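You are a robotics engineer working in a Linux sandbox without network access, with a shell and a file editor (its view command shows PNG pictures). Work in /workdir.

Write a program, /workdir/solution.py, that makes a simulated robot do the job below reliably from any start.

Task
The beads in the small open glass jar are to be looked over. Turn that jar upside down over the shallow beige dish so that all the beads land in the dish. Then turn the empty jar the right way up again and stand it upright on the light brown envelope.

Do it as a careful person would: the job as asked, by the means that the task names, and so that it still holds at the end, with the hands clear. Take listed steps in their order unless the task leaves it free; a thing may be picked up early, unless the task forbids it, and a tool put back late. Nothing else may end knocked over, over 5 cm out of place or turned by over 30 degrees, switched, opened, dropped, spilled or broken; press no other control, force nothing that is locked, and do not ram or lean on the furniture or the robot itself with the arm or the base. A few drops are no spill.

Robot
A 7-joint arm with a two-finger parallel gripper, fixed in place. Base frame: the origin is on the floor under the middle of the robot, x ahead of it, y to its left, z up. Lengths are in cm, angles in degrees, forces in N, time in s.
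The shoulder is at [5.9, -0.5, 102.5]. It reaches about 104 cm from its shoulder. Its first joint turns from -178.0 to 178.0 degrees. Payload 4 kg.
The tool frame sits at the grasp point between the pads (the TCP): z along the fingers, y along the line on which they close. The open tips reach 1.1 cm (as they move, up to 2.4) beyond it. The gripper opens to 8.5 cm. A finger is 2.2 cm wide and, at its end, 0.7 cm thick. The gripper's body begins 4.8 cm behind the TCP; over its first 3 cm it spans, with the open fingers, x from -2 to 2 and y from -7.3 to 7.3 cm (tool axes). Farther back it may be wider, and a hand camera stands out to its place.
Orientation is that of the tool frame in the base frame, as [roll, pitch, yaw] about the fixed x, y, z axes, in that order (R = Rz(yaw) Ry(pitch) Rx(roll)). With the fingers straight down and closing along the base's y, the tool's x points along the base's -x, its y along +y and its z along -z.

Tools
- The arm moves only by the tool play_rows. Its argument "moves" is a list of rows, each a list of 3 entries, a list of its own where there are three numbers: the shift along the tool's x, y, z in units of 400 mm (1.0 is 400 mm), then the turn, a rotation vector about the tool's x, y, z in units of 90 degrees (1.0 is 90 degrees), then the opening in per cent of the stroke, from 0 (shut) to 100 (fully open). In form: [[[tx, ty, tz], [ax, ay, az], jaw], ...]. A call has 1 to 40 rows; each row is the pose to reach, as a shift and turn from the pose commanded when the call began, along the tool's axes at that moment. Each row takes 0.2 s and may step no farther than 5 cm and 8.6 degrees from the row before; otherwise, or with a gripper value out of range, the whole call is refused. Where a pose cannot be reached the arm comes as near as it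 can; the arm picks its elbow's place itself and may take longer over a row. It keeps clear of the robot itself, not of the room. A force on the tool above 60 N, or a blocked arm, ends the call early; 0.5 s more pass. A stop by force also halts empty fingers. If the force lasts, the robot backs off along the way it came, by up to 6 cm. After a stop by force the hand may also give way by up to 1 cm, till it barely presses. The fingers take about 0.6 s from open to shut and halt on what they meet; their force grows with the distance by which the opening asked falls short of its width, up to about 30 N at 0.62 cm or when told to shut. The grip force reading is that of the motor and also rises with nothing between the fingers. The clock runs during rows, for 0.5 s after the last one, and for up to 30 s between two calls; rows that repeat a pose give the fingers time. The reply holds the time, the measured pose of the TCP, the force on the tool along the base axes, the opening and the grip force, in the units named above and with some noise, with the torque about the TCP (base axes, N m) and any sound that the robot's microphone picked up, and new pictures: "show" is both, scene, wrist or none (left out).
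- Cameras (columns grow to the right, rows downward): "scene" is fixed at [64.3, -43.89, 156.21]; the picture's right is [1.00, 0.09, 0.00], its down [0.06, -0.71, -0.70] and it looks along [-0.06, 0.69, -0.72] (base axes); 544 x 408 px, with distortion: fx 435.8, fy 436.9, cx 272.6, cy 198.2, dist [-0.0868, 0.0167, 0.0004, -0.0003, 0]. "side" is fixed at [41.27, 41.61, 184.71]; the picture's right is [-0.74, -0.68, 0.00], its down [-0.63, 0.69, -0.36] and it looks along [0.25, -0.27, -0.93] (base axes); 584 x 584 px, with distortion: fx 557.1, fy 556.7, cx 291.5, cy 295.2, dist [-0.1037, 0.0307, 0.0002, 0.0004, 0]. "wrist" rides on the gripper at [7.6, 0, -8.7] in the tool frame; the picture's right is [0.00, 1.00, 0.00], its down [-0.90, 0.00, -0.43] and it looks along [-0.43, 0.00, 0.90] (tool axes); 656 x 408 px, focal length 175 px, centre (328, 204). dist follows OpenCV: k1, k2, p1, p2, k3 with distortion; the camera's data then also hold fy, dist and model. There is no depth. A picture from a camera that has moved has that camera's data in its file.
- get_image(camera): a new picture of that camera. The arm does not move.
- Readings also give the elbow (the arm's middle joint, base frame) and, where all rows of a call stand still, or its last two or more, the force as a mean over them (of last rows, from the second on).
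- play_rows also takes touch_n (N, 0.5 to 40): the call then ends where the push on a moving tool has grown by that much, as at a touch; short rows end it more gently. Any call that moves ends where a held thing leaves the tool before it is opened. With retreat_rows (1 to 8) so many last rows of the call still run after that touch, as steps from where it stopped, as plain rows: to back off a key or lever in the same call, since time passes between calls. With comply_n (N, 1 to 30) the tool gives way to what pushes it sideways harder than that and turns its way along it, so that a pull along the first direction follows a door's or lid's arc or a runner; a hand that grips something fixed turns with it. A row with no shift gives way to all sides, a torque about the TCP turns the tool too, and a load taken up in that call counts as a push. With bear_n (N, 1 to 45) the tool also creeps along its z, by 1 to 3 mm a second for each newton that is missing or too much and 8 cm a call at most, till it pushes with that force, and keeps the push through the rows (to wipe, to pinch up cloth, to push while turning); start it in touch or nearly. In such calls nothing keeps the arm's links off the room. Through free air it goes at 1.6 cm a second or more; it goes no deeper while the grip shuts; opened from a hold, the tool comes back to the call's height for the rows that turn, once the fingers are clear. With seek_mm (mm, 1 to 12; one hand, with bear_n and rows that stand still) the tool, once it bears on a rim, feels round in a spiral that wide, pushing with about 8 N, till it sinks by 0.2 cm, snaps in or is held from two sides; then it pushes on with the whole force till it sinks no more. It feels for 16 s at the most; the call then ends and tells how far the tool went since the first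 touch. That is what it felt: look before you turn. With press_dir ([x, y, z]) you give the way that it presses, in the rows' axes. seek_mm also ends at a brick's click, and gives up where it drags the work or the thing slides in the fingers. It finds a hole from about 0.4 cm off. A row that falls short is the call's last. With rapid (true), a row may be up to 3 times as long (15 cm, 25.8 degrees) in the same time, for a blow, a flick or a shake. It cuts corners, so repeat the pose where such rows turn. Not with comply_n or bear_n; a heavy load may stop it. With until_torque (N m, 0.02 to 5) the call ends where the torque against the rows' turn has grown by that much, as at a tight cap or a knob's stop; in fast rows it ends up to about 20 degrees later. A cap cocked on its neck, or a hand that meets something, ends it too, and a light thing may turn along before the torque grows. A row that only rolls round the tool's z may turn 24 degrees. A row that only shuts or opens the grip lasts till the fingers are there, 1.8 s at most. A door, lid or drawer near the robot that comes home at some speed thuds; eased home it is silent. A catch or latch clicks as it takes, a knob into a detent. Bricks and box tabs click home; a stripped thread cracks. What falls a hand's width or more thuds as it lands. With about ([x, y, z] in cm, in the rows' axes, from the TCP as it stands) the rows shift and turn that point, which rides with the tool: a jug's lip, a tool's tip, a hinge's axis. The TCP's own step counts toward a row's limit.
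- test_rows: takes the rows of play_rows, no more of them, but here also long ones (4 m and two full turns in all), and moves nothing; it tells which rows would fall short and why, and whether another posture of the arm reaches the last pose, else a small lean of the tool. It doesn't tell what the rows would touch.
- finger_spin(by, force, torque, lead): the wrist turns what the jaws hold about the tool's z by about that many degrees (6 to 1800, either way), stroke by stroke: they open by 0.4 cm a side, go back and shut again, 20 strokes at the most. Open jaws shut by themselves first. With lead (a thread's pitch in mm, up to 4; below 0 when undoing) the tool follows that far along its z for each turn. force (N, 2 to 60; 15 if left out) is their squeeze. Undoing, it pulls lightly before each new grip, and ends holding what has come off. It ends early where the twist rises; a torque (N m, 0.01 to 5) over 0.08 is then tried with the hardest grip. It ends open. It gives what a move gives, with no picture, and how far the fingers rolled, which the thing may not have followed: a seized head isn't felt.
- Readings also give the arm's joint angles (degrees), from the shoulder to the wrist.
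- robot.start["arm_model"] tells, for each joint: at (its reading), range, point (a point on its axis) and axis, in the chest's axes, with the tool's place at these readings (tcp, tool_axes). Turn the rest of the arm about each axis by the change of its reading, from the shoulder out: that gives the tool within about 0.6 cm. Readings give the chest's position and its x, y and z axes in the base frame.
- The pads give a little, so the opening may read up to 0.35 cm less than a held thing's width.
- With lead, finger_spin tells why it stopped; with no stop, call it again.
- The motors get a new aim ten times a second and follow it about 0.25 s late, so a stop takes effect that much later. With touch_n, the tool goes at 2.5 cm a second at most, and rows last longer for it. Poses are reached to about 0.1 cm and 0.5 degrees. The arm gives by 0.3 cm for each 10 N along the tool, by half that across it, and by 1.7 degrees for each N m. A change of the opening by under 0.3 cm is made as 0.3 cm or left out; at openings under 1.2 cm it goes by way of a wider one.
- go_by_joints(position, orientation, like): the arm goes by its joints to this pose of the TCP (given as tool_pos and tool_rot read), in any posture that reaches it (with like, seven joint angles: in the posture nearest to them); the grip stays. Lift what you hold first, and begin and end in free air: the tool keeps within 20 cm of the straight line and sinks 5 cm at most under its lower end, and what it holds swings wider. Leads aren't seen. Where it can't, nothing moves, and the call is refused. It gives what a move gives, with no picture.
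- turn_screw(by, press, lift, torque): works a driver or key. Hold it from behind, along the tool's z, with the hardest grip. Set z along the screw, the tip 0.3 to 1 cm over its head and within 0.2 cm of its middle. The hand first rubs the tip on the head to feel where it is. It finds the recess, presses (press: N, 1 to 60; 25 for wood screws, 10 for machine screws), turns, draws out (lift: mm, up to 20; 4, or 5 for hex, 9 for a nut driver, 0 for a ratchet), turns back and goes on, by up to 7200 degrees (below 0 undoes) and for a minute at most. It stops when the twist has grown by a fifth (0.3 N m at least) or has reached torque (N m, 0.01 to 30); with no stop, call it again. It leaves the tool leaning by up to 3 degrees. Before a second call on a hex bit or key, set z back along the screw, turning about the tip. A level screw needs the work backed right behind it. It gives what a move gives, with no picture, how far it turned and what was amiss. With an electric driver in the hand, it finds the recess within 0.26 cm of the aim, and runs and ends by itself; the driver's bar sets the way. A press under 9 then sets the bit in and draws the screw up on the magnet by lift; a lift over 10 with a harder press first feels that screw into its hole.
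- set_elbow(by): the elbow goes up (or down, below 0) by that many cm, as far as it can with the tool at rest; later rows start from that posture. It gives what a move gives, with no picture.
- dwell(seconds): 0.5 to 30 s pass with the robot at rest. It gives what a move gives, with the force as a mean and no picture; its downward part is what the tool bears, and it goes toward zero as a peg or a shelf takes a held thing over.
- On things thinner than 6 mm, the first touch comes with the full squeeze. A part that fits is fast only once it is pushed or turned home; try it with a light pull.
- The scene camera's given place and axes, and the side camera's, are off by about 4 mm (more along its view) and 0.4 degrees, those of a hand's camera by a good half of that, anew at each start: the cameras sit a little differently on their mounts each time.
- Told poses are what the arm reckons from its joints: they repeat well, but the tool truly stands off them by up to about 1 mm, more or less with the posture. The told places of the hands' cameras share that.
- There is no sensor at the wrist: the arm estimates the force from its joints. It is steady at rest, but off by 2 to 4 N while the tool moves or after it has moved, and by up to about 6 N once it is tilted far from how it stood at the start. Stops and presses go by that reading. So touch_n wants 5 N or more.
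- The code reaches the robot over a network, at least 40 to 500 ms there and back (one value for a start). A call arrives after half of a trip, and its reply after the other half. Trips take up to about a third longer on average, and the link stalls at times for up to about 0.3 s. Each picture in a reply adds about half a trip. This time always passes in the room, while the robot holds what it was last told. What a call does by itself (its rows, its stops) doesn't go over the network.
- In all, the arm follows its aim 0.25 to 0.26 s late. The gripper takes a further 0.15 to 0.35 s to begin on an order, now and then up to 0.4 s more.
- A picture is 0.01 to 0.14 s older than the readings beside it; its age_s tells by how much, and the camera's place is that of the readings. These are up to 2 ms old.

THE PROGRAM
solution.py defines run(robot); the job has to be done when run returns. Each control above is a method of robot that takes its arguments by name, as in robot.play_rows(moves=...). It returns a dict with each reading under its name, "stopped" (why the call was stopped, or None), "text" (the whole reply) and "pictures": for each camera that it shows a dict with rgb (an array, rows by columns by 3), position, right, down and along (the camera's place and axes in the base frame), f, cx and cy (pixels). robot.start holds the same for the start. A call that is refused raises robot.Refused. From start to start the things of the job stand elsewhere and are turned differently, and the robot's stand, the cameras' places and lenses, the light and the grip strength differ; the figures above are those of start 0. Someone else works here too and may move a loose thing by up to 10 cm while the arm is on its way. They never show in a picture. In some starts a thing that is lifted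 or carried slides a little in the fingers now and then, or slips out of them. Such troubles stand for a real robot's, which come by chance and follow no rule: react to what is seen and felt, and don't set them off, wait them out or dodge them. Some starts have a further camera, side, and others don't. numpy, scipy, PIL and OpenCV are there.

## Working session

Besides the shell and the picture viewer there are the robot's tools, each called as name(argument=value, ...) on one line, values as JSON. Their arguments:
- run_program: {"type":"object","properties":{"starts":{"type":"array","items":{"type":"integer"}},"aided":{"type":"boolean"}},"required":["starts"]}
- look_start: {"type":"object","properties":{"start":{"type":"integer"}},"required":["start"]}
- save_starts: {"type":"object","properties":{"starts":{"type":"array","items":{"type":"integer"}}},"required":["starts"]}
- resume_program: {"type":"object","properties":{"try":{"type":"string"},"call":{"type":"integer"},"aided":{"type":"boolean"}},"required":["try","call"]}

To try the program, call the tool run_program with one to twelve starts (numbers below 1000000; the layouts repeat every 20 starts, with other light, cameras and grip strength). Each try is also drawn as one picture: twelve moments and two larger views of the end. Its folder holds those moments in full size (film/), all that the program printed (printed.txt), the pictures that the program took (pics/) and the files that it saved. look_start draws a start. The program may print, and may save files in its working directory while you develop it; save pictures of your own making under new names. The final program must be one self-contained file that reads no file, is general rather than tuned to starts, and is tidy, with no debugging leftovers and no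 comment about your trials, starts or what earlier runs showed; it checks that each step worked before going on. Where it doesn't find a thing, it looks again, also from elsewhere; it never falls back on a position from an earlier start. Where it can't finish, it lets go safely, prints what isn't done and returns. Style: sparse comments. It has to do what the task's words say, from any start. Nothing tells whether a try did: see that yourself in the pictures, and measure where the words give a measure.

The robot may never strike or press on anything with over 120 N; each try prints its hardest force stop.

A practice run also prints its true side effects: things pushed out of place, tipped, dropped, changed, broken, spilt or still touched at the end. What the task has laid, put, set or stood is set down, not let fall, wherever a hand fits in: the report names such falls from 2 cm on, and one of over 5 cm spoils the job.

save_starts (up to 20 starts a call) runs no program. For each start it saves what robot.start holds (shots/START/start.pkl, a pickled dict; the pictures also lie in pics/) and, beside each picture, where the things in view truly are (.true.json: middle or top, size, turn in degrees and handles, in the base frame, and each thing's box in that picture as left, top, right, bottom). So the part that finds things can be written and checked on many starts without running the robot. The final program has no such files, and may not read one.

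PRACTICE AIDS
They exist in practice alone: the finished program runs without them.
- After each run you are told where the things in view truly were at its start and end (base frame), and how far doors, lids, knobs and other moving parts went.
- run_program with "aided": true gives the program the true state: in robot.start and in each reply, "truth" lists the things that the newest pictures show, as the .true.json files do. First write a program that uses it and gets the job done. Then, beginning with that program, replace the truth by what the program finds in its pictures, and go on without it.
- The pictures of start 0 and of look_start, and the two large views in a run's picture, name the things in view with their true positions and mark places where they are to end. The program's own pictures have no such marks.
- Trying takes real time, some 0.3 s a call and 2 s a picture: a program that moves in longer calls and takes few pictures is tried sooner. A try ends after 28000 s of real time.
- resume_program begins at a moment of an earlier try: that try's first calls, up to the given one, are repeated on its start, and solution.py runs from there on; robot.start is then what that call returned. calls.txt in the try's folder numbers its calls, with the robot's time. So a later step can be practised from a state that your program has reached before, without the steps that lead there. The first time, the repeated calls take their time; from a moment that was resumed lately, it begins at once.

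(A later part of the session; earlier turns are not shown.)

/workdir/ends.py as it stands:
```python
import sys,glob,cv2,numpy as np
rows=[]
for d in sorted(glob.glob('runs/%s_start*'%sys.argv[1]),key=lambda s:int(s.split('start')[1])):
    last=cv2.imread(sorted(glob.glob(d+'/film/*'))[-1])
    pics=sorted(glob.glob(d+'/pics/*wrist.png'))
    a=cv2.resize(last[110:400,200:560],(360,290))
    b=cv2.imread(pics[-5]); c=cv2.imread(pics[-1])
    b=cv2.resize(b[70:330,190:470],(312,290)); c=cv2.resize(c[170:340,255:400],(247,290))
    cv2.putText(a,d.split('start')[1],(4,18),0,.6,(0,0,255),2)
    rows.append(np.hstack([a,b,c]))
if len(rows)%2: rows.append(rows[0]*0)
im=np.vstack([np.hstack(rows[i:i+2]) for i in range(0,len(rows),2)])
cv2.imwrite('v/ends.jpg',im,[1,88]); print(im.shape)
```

View /workdir/v/ends.jpg

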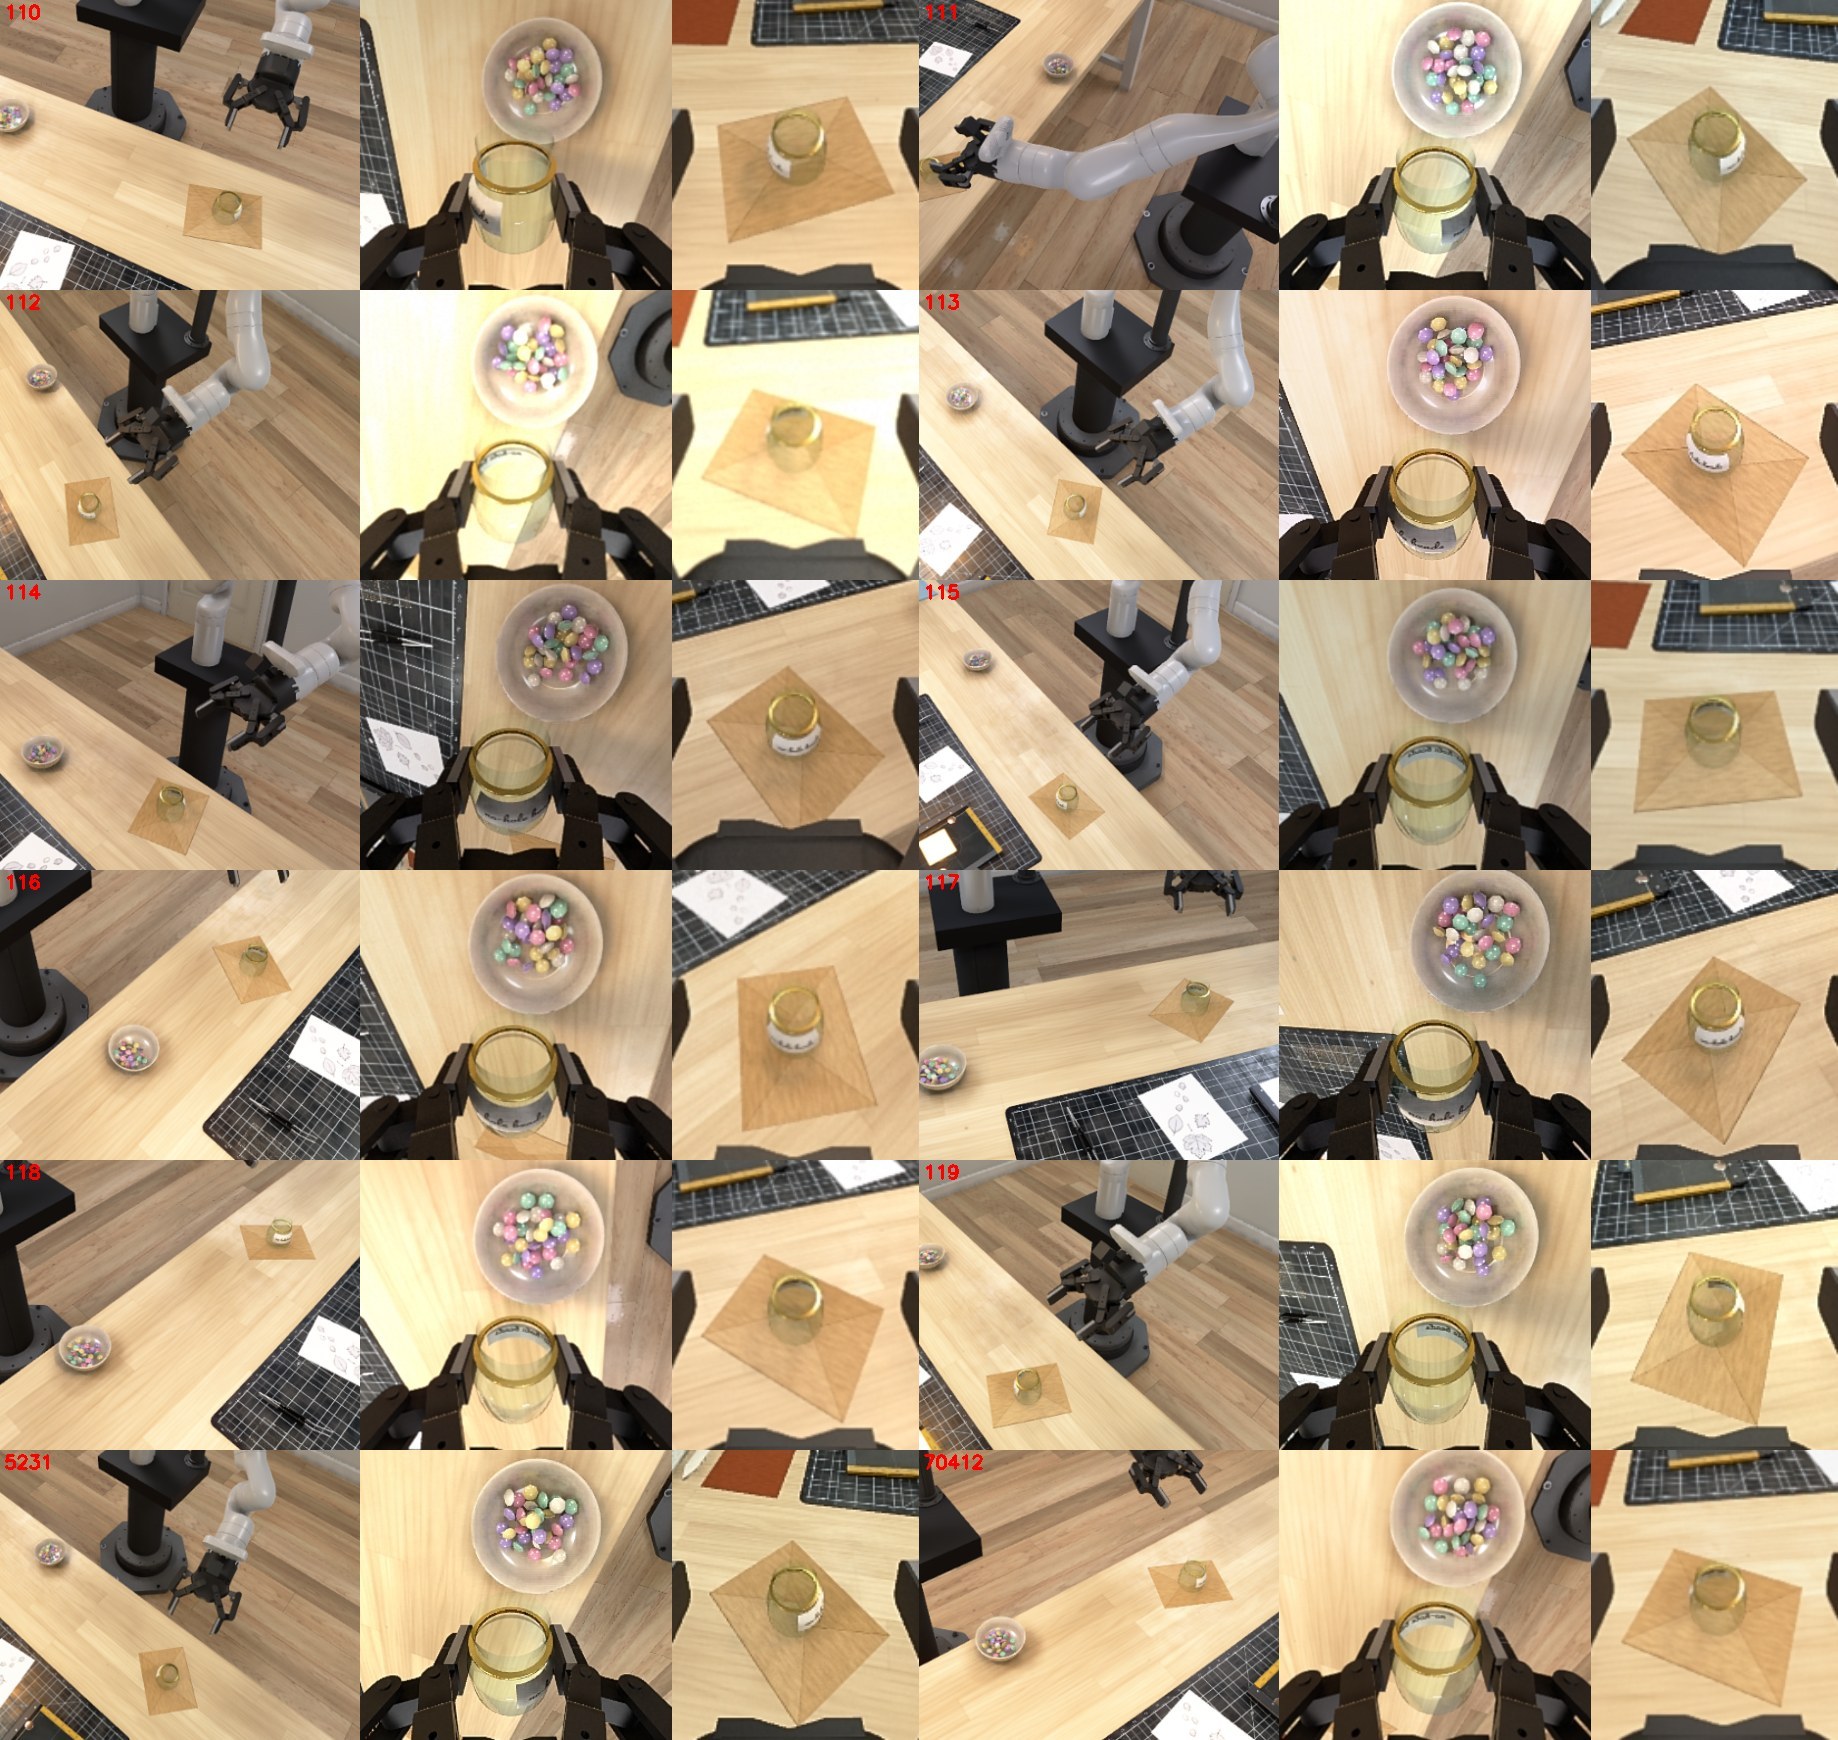

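run_program(starts=[2040,31881,40262,9903,51724,600345,7786,81207,93468,123449,250014,377716])

```text
start 2040: the program ran to its end; ended at 73 s after 44 calls; force stops 0; side effects: none; picture: runs/014_start2040/film.png
truly, at the start (base frame, cm): bead jar middle [61.7, 20.8, 83.1], turned 86.0 degrees; scrap dish middle [75.9, -2.0, 81.5], turned 65.0 degrees; kraft envelope middle [69.0, 48.7, 80.0], turned -67.0 degrees
truly, at the end (base frame, cm): bead jar middle [69.2, 48.8, 83.2], turned 135.0 degrees; scrap dish middle [75.9, -2.0, 81.5], turned 65.0 degrees; kraft envelope middle [69.0, 48.7, 80.0], turned -67.0 degrees; rust card base middle [91.5, 62.5, 80.0], turned -93.0 degrees; round magnet middle [96.0, 35.4, 81.0], turned 90.0 degrees; big acorn mask middle [87.2, 22.5, 80.2], turned -80.0 degrees; clear press lid middle [99.5, 41.4, 81.4], turned to -0.0 degrees (shut 0.0, open 180.0); stamp press middle [99.5, 40.8, 80.9], turned -86.0 degrees; bone folder middle [92.6, 71.2, 80.3], turned -2.0 degrees
truly, parts that move: tweezers leg turns from 0 (shut) to 4 (open) degrees: -0 at the start, -0 to -0 on the way, -0 at the end; clear press lid turns from 0 (shut) to 180 (open) degrees: -0 at the start, -0 to -0 on the way, -0 at the end
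Done.

start 31881: the program ran to its end; ended at 74 s after 44 calls; force stops 0; side effects: none; picture: runs/014_start31881/film.png
truly, at the start (base frame, cm): bead jar middle [61.0, 5.7, 83.1], turned -37.0 degrees; scrap dish middle [52.1, -4.7, 81.5], turned 76.0 degrees; kraft envelope middle [51.2, 24.1, 80.0], turned -79.0 degrees
truly, at the end (base frame, cm): bead jar middle [51.6, 24.4, 83.2], turned -19.0 degrees; scrap dish middle [52.1, -4.7, 81.5], turned 76.0 degrees; kraft envelope middle [51.2, 24.1, 80.0], turned -79.0 degrees; big acorn mask middle [77.2, 17.5, 80.2], turned -80.0 degrees; slim acorn mask middle [79.7, 16.8, 80.2], turned -80.0 degrees; round acorn mask middle [80.9, 15.1, 80.2], turned -80.0 degrees; leaf card middle [83.0, 16.1, 80.2], turned -80.0 degrees; round magnet middle [86.0, 30.4, 81.0], turned 90.0 degrees; birch leaf mask middle [84.0, 17.2, 80.2], turned -80.0 degrees; beech leaf mask middle [83.4, 13.2, 80.2], turned -80.0 degrees
truly, parts that move: tweezers leg turns from 0 (shut) to 4 (open) degrees: -0 at the start, -0 to -0 on the way, -0 at the end; clear press lid turns from 0 (shut) to 180 (open) degrees: -0 at the start, -0 to -0 on the way, -0 at the end
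Done.

start 40262: the program ran to its end; ended at 83 s after 46 calls; force stops 0; side effects: none; picture: runs/014_start40262/film.png
truly, at the start (base frame, cm): bead jar middle [53.3, -1.0, 83.1], turned -135.0 degrees; scrap dish middle [67.8, 1.7, 81.5], turned 120.0 degrees; kraft envelope middle [63.5, 26.1, 80.0], turned 147.0 degrees
truly, at the end (base frame, cm): bead jar middle [63.6, 26.2, 83.2], turned -93.0 degrees; scrap dish middle [67.8, 1.7, 81.5], turned 120.0 degrees; kraft envelope middle [63.5, 26.1, 80.0], turned 147.0 degrees; big acorn mask middle [82.2, 17.5, 80.2], turned -80.0 degrees; slim acorn mask middle [84.7, 16.8, 80.2], turned -80.0 degrees; round acorn mask middle [85.9, 15.1, 80.2], turned -80.0 degrees; round magnet middle [91.0, 30.4, 81.0], turned 90.0 degrees; leaf card middle [88.0, 16.1, 80.2], turned -80.0 degrees; birch leaf mask middle [89.0, 17.2, 80.2], turned -80.0 degrees; beech leaf mask middle [88.4, 13.2, 80.2], turned -80.0 degrees; clear press lid middle [94.5, 36.4, 81.4], turned to -0.0 degrees (shut 0.0, open 180.0); stamp press middle [94.5, 35.7, 80.9], turned -86.0 degrees; maple leaf mask middle [92.6, 14.8, 80.2], turned -80.0 degrees; rust card base middle [86.5, 57.5, 80.0], turned -93.0 degrees
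truly, parts that move: tweezers leg turns from 0 (shut) to 4 (open) degrees: -0 at the start, -0 to -0 on the way, -0 at the end; clear press lid turns from 0 (shut) to 180 (open) degrees: -0 at the start, -0 to -0 on the way, -0 at the end
Done.

start 9903: the program ran to its end; ended at 88 s after 44 calls; force stops 0; side effects: none; picture: runs/014_start9903/film.png
truly, at the start (base frame, cm): bead jar middle [69.8, -0.1, 83.1], turned 104.0 degrees; scrap dish middle [63.9, -15.2, 81.5], turned -148.0 degrees; kraft envelope middle [67.1, 31.7, 80.0], turned 162.0 degrees
truly, at the end (base frame, cm): bead jar middle [67.7, 31.5, 83.2], turned 142.0 degrees; scrap dish middle [63.9, -15.2, 81.5], turned -148.0 degrees; kraft envelope middle [67.1, 31.7, 80.0], turned 162.0 degrees; big acorn mask middle [87.2, 22.5, 80.2], turned -80.0 degrees; round magnet middle [96.0, 35.4, 81.0], turned 90.0 degrees; leaf card middle [93.0, 21.1, 80.2], turned -80.0 degrees; birch leaf mask middle [94.0, 22.2, 80.2], turned -80.0 degrees; beech leaf mask middle [93.4, 18.2, 80.2], turned -80.0 degrees; clear press lid middle [99.5, 41.4, 81.4], turned to -0.0 degrees (shut 0.0, open 180.0); stamp press middle [99.5, 40.8, 80.9], turned -86.0 degrees; maple leaf mask middle [97.6, 19.8, 80.2], turned -80.0 degrees
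truly, parts that move: tweezers leg turns from 0 (shut) to 4 (open) degrees: -0 at the start, -0 to -0 on the way, -0 at the end; clear press lid turns from 0 (shut) to 180 (open) degrees: -0 at the start, -0 to -0 on the way, -0 at the end
Done.

start 51724: the program ran to its end; ended at 90 s after 44 calls; force stops 0; side effects: none; picture: runs/014_start51724/film.png
truly, at the start (base frame, cm): bead jar middle [67.6, 10.9, 83.1], turned 10.0 degrees; scrap dish middle [54.1, -11.2, 81.5], turned 91.0 degrees; kraft envelope middle [61.6, 38.2, 80.0], turned -65.0 degrees
truly, at the end (base frame, cm): bead jar middle [61.9, 38.3, 83.2], turned 41.0 degrees; scrap dish middle [54.1, -11.2, 81.5], turned 91.0 degrees; kraft envelope middle [61.6, 38.2, 80.0], turned -65.0 degrees; big acorn mask middle [82.2, 22.5, 80.2], turned -80.0 degrees; round magnet middle [91.0, 35.4, 81.0], turned 90.0 degrees; round acorn mask middle [85.9, 20.1, 80.2], turned -80.0 degrees; leaf card middle [88.0, 21.1, 80.2], turned -80.0 degrees; rust card base middle [86.5, 62.5, 80.0], turned -93.0 degrees; birch leaf mask middle [89.0, 22.2, 80.2], turned -80.0 degrees; clear press lid middle [94.5, 41.4, 81.4], turned to -0.0 degrees (shut 0.0, open 180.0); stamp press middle [94.5, 40.7, 80.9], turned -86.0 degrees; beech leaf mask middle [88.4, 18.2, 80.2], turned -80.0 degrees
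truly, parts that move: tweezers leg turns from 0 (shut) to 4 (open) degrees: -0 at the start, -0 to -0 on the way, -0 at the end; clear press lid turns from 0 (shut) to 180 (open) degrees: -0 at the start, -0 to -0 on the way, -0 at the end
Done.

start 600345: the program ran to its end; ended at 82 s after 44 calls; force stops 0; side effects: none; picture: runs/014_start600345/film.png
truly, at the start (base frame, cm): bead jar middle [53.6, 16.2, 83.1], turned -135.0 degrees; scrap dish middle [57.4, -9.5, 81.5], turned 135.0 degrees; kraft envelope middle [56.2, 36.5, 80.0], turned 109.0 degrees
truly, at the end (base frame, cm): bead jar middle [56.3, 36.5, 83.2], turned -101.0 degrees; scrap dish middle [57.4, -9.5, 81.5], turned 135.0 degrees; kraft envelope middle [56.2, 36.5, 80.0], turned 109.0 degrees; big acorn mask middle [82.2, 27.5, 80.2], turned -80.0 degrees; slim acorn mask middle [84.7, 26.8, 80.2], turned -80.0 degrees; round acorn mask middle [85.9, 25.1, 80.2], turned -80.0 degrees; leaf card middle [88.0, 26.1, 80.2], turned -80.0 degrees
truly, parts that move: tweezers leg turns from 0 (shut) to 4 (open) degrees: -0 at the start, -0 to -0 on the way, -0 at the end; clear press lid turns from 0 (shut) to 180 (open) degrees: -0 at the start, -0 to -0 on the way, -0 at the end
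Done.

start 7786: the program ran to its end; ended at 93 s after 44 calls; force stops 0; side effects: none; picture: runs/014_start7786/film.png
truly, at the start (base frame, cm): bead jar middle [61.6, 20.2, 83.1], turned 23.0 degrees; scrap dish middle [79.2, -15.9, 81.5], turned -4.0 degrees; kraft envelope middle [71.8, 49.9, 80.0], turned 34.0 degrees
truly, at the end (base frame, cm): bead jar middle [72.0, 49.7, 83.2], turned 67.0 degrees; scrap dish middle [79.2, -15.9, 81.5], turned -4.0 degrees; kraft envelope middle [71.8, 49.9, 80.0], turned 34.0 degrees; rust card base middle [91.5, 62.5, 80.0], turned -93.0 degrees; round magnet middle [96.0, 35.4, 81.0], turned 90.0 degrees; big acorn mask middle [87.2, 22.5, 80.2], turned -80.0 degrees; clear press lid middle [99.5, 41.4, 81.4], turned to -0.0 degrees (shut 0.0, open 180.0); stamp press middle [99.5, 40.7, 80.9], turned -86.0 degrees; bone folder middle [92.6, 71.2, 80.3], turned -2.0 degrees; round magnet middle [103.1, 45.5, 81.0], turned -90.0 degrees; round acorn mask middle [90.9, 20.1, 80.2], turned -80.0 degrees; birch leaf mask middle [94.0, 22.2, 80.2], turned -80.0 degrees; leaf card middle [93.0, 21.1, 80.2], turned -80.0 degrees
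truly, parts that move: tweezers leg turns from 0 (shut) to 4 (open) degrees: -0 at the start, -0 to -0 on the way, -0 at the end; clear press lid turns from 0 (shut) to 180 (open) degrees: -0 at the start, -0 to -0 on the way, -0 at the end
Done.

start 81207: the program ran to its end; ended at 86 s after 44 calls; force stops 0; side effects: none; picture: runs/014_start81207/film.png
truly, at the start (base frame, cm): bead jar middle [64.2, 8.7, 83.1], turned 125.0 degrees; scrap dish middle [66.7, -12.1, 81.5], turned 122.0 degrees; kraft envelope middle [61.4, 26.4, 80.0], turned 66.0 degrees
truly, at the end (base frame, cm): bead jar middle [61.8, 26.4, 83.2], turned 145.0 degrees; scrap dish middle [66.7, -12.1, 81.5], turned 122.0 degrees; kraft envelope middle [61.4, 26.4, 80.0], turned 66.0 degrees; big acorn mask middle [77.2, 22.5, 80.2], turned -80.0 degrees; round acorn mask middle [80.9, 20.1, 80.2], turned -80.0 degrees; leaf card middle [83.0, 21.1, 80.2], turned -80.0 degrees; birch leaf mask middle [84.0, 22.2, 80.2], turned -80.0 degrees; round magnet middle [86.0, 35.4, 81.0], turned 90.0 degrees; beech leaf mask middle [83.4, 18.2, 80.2], turned -80.0 degrees; maple leaf mask middle [87.6, 19.8, 80.2], turned -80.0 degrees; clear press lid middle [89.5, 41.4, 81.4], turned to -0.0 degrees (shut 0.0, open 180.0); stamp press middle [89.5, 40.8, 80.9], turned -86.0 degrees; tweezers leg middle [82.3, 3.9, 80.7], turned to -0.0 degrees (shut 0.0, open 4.0); bent tweezers middle [82.7, 3.3, 81.0], turned 7.0 degrees; round magnet middle [93.1, 45.6, 81.0], turned -90.0 degrees; rust card base middle [81.5, 62.5, 80.0], turned -93.0 degrees
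truly, parts that move: tweezers leg turns from 0 (shut) to 4 (open) degrees: -0 at the start, -0 to -0 on the way, -0 at the end; clear press lid turns from 0 (shut) to 180 (open) degrees: -0 at the start, -0 to -0 on the way, -0 at the end
Done.

start 93468: the program ran to its end; ended at 74 s after 44 calls; force stops 0; side effects: none; picture: runs/014_start93468/film.png
truly, at the start (base frame, cm): bead jar middle [57.0, 15.7, 83.1], turned 2.0 degrees; scrap dish middle [77.9, -14.1, 81.5], turned 86.0 degrees; kraft envelope middle [73.3, 28.2, 80.0], turned -161.0 degrees
truly, at the end (base frame, cm): bead jar middle [73.2, 28.2, 83.2], turned 31.0 degrees; scrap dish middle [77.9, -14.1, 81.5], turned 86.0 degrees; kraft envelope middle [73.3, 28.2, 80.0], turned -161.0 degrees; leaf card middle [93.0, 21.1, 80.2], turned -80.0 degrees; birch leaf mask middle [94.0, 22.2, 80.2], turned -80.0 degrees; round magnet middle [96.0, 35.4, 81.0], turned 90.0 degrees; beech leaf mask middle [93.4, 18.2, 80.2], turned -80.0 degrees; maple leaf mask middle [97.6, 19.8, 80.2], turned -80.0 degrees; clear press lid middle [99.5, 41.4, 81.4], turned to -0.0 degrees (shut 0.0, open 180.0); stamp press middle [99.5, 40.8, 80.9], turned -86.0 degrees; tweezers leg middle [92.3, 3.9, 80.7], turned to -0.0 degrees (shut 0.0, open 4.0); bent tweezers middle [92.7, 3.3, 81.0], turned 7.0 degrees; round magnet middle [103.1, 45.6, 81.0], turned -90.0 degrees; rust card base middle [91.5, 62.5, 80.0], turned -93.0 degrees; black craft mat middle [106.3, 23.7, 80.1], turned -90.0 degrees
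truly, parts that move: tweezers leg turns from 0 (shut) to 4 (open) degrees: -0 at the start, -0 to -0 on the way, -0 at the end; clear press lid turns from 0 (shut) to 180 (open) degrees: -0 at the start, -0 to -0 on the way, -0 at the end
Done.

start 123449: the program ran to its end; ended at 74 s after 44 calls; force stops 0; side effects: none; picture: runs/014_start123449/film.png
truly, at the start (base frame, cm): bead jar middle [73.6, 24.1, 83.1], turned -21.0 degrees; scrap dish middle [55.2, 3.6, 81.5], turned -127.0 degrees; kraft envelope middle [66.5, 41.5, 80.0], turned -109.0 degrees
truly, at the end (base frame, cm): bead jar middle [66.8, 41.4, 83.2], turned 1.0 degrees; scrap dish middle [55.2, 3.6, 81.5], turned -127.0 degrees; kraft envelope middle [66.5, 41.5, 80.0], turned -109.0 degrees; big acorn mask middle [82.2, 22.5, 80.2], turned -80.0 degrees; round magnet middle [91.0, 35.4, 81.0], turned 90.0 degrees; slim acorn mask middle [84.7, 21.8, 80.2], turned -80.0 degrees; rust card base middle [86.5, 62.5, 80.0], turned -93.0 degrees; clear press lid middle [94.5, 41.4, 81.4], turned to -0.0 degrees (shut 0.0, open 180.0); round acorn mask middle [85.9, 20.1, 80.2], turned -80.0 degrees; stamp press middle [94.5, 40.7, 80.9], turned -86.0 degrees; leaf card middle [88.0, 21.1, 80.2], turned -80.0 degrees; birch leaf mask middle [89.0, 22.2, 80.2], turned -80.0 degrees; beech leaf mask middle [88.4, 18.2, 80.2], turned -80.0 degrees; round magnet middle [98.1, 45.5, 81.0], turned -90.0 degrees; bone folder middle [87.6, 71.2, 80.3], turned -2.0 degrees; maple leaf mask middle [92.6, 19.8, 80.2], turned -80.0 degrees
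truly, parts that move: clear press lid turns from 0 (shut) to 180 (open) degrees: -0 at the start, -0 to -0 on the way, -0 at the end; tweezers leg turns from 0 (shut) to 4 (open) degrees: -0 at the start, -0 to -0 on the way, -0 at the end
Done.

start 250014: the program ran to its end; ended at 95 s after 59 calls; force stops 0; side effects: none; picture: runs/014_start250014/film.png
truly, at the start (base frame, cm): bead jar middle [63.4, 12.0, 83.1], turned -131.0 degrees; scrap dish middle [74.3, 5.8, 81.5], turned 79.0 degrees; kraft envelope middle [65.6, 34.2, 80.0], turned 19.0 degrees
truly, at the end (base frame, cm): bead jar middle [65.3, 34.1, 83.2], turned -104.0 degrees; scrap dish middle [74.3, 5.8, 81.5], turned 79.0 degrees; kraft envelope middle [65.6, 34.2, 80.0], turned 19.0 degrees; big acorn mask middle [87.2, 27.5, 80.2], turned -80.0 degrees; round acorn mask middle [90.9, 25.1, 80.2], turned -80.0 degrees; leaf card middle [93.0, 26.1, 80.2], turned -80.0 degrees; birch leaf mask middle [94.0, 27.2, 80.2], turned -80.0 degrees; round magnet middle [96.0, 40.4, 81.0], turned 90.0 degrees; beech leaf mask middle [93.4, 23.2, 80.2], turned -80.0 degrees
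truly, parts that move: tweezers leg turns from 0 (shut) to 4 (open) degrees: -0 at the start, -0 to -0 on the way, -0 at the end; clear press lid turns from 0 (shut) to 180 (open) degrees: -0 at the start, -0 to -0 on the way, -0 at the end
Trouble: the jar slipped out of the fingers
Done.

start 377716: the program ran to its end; ended at 74 s after 44 calls; force stops 0; side effects: none; picture: runs/014_start377716/film.png
truly, at the start (base frame, cm): bead jar middle [62.9, 3.7, 83.1], turned -162.0 degrees; scrap dish middle [61.3, -9.8, 81.5], turned -34.0 degrees; kraft envelope middle [65.2, 21.0, 80.0], turned 151.0 degrees
truly, at the end (base frame, cm): bead jar middle [65.2, 20.8, 83.2], turned -139.0 degrees; scrap dish middle [61.3, -9.8, 81.5], turned -34.0 degrees; kraft envelope middle [65.2, 21.0, 80.0], turned 151.0 degrees; big acorn mask middle [82.2, 17.5, 80.2], turned -80.0 degrees; slim acorn mask middle [84.7, 16.8, 80.2], turned -80.0 degrees; round acorn mask middle [85.9, 15.1, 80.2], turned -80.0 degrees; leaf card middle [88.0, 16.1, 80.2], turned -80.0 degrees; birch leaf mask middle [89.0, 17.2, 80.2], turned -80.0 degrees; round magnet middle [91.0, 30.4, 81.0], turned 90.0 degrees; beech leaf mask middle [88.4, 13.2, 80.2], turned -80.0 degrees; maple leaf mask middle [92.6, 14.8, 80.2], turned -80.0 degrees; clear press lid middle [94.5, 36.4, 81.4], turned to -0.0 degrees (shut 0.0, open 180.0); stamp press middle [94.5, 35.8, 80.9], turned -86.0 degrees; tweezers leg middle [87.3, -1.1, 80.7], turned to -0.0 degrees (shut 0.0, open 4.0); bent tweezers middle [87.7, -1.7, 81.0], turned 7.0 degrees
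truly, parts that move: tweezers leg turns from 0 (shut) to 4 (open) degrees: -0 at the start, -0 to -0 on the way, -0 at the end; clear press lid turns from 0 (shut) to 180 (open) degrees: -0 at the start, -0 to -0 on the way, -0 at the end
Done.
```

```bash
cd /workdir && python ends.py 014
```

```text
(1740, 1838, 3)
```

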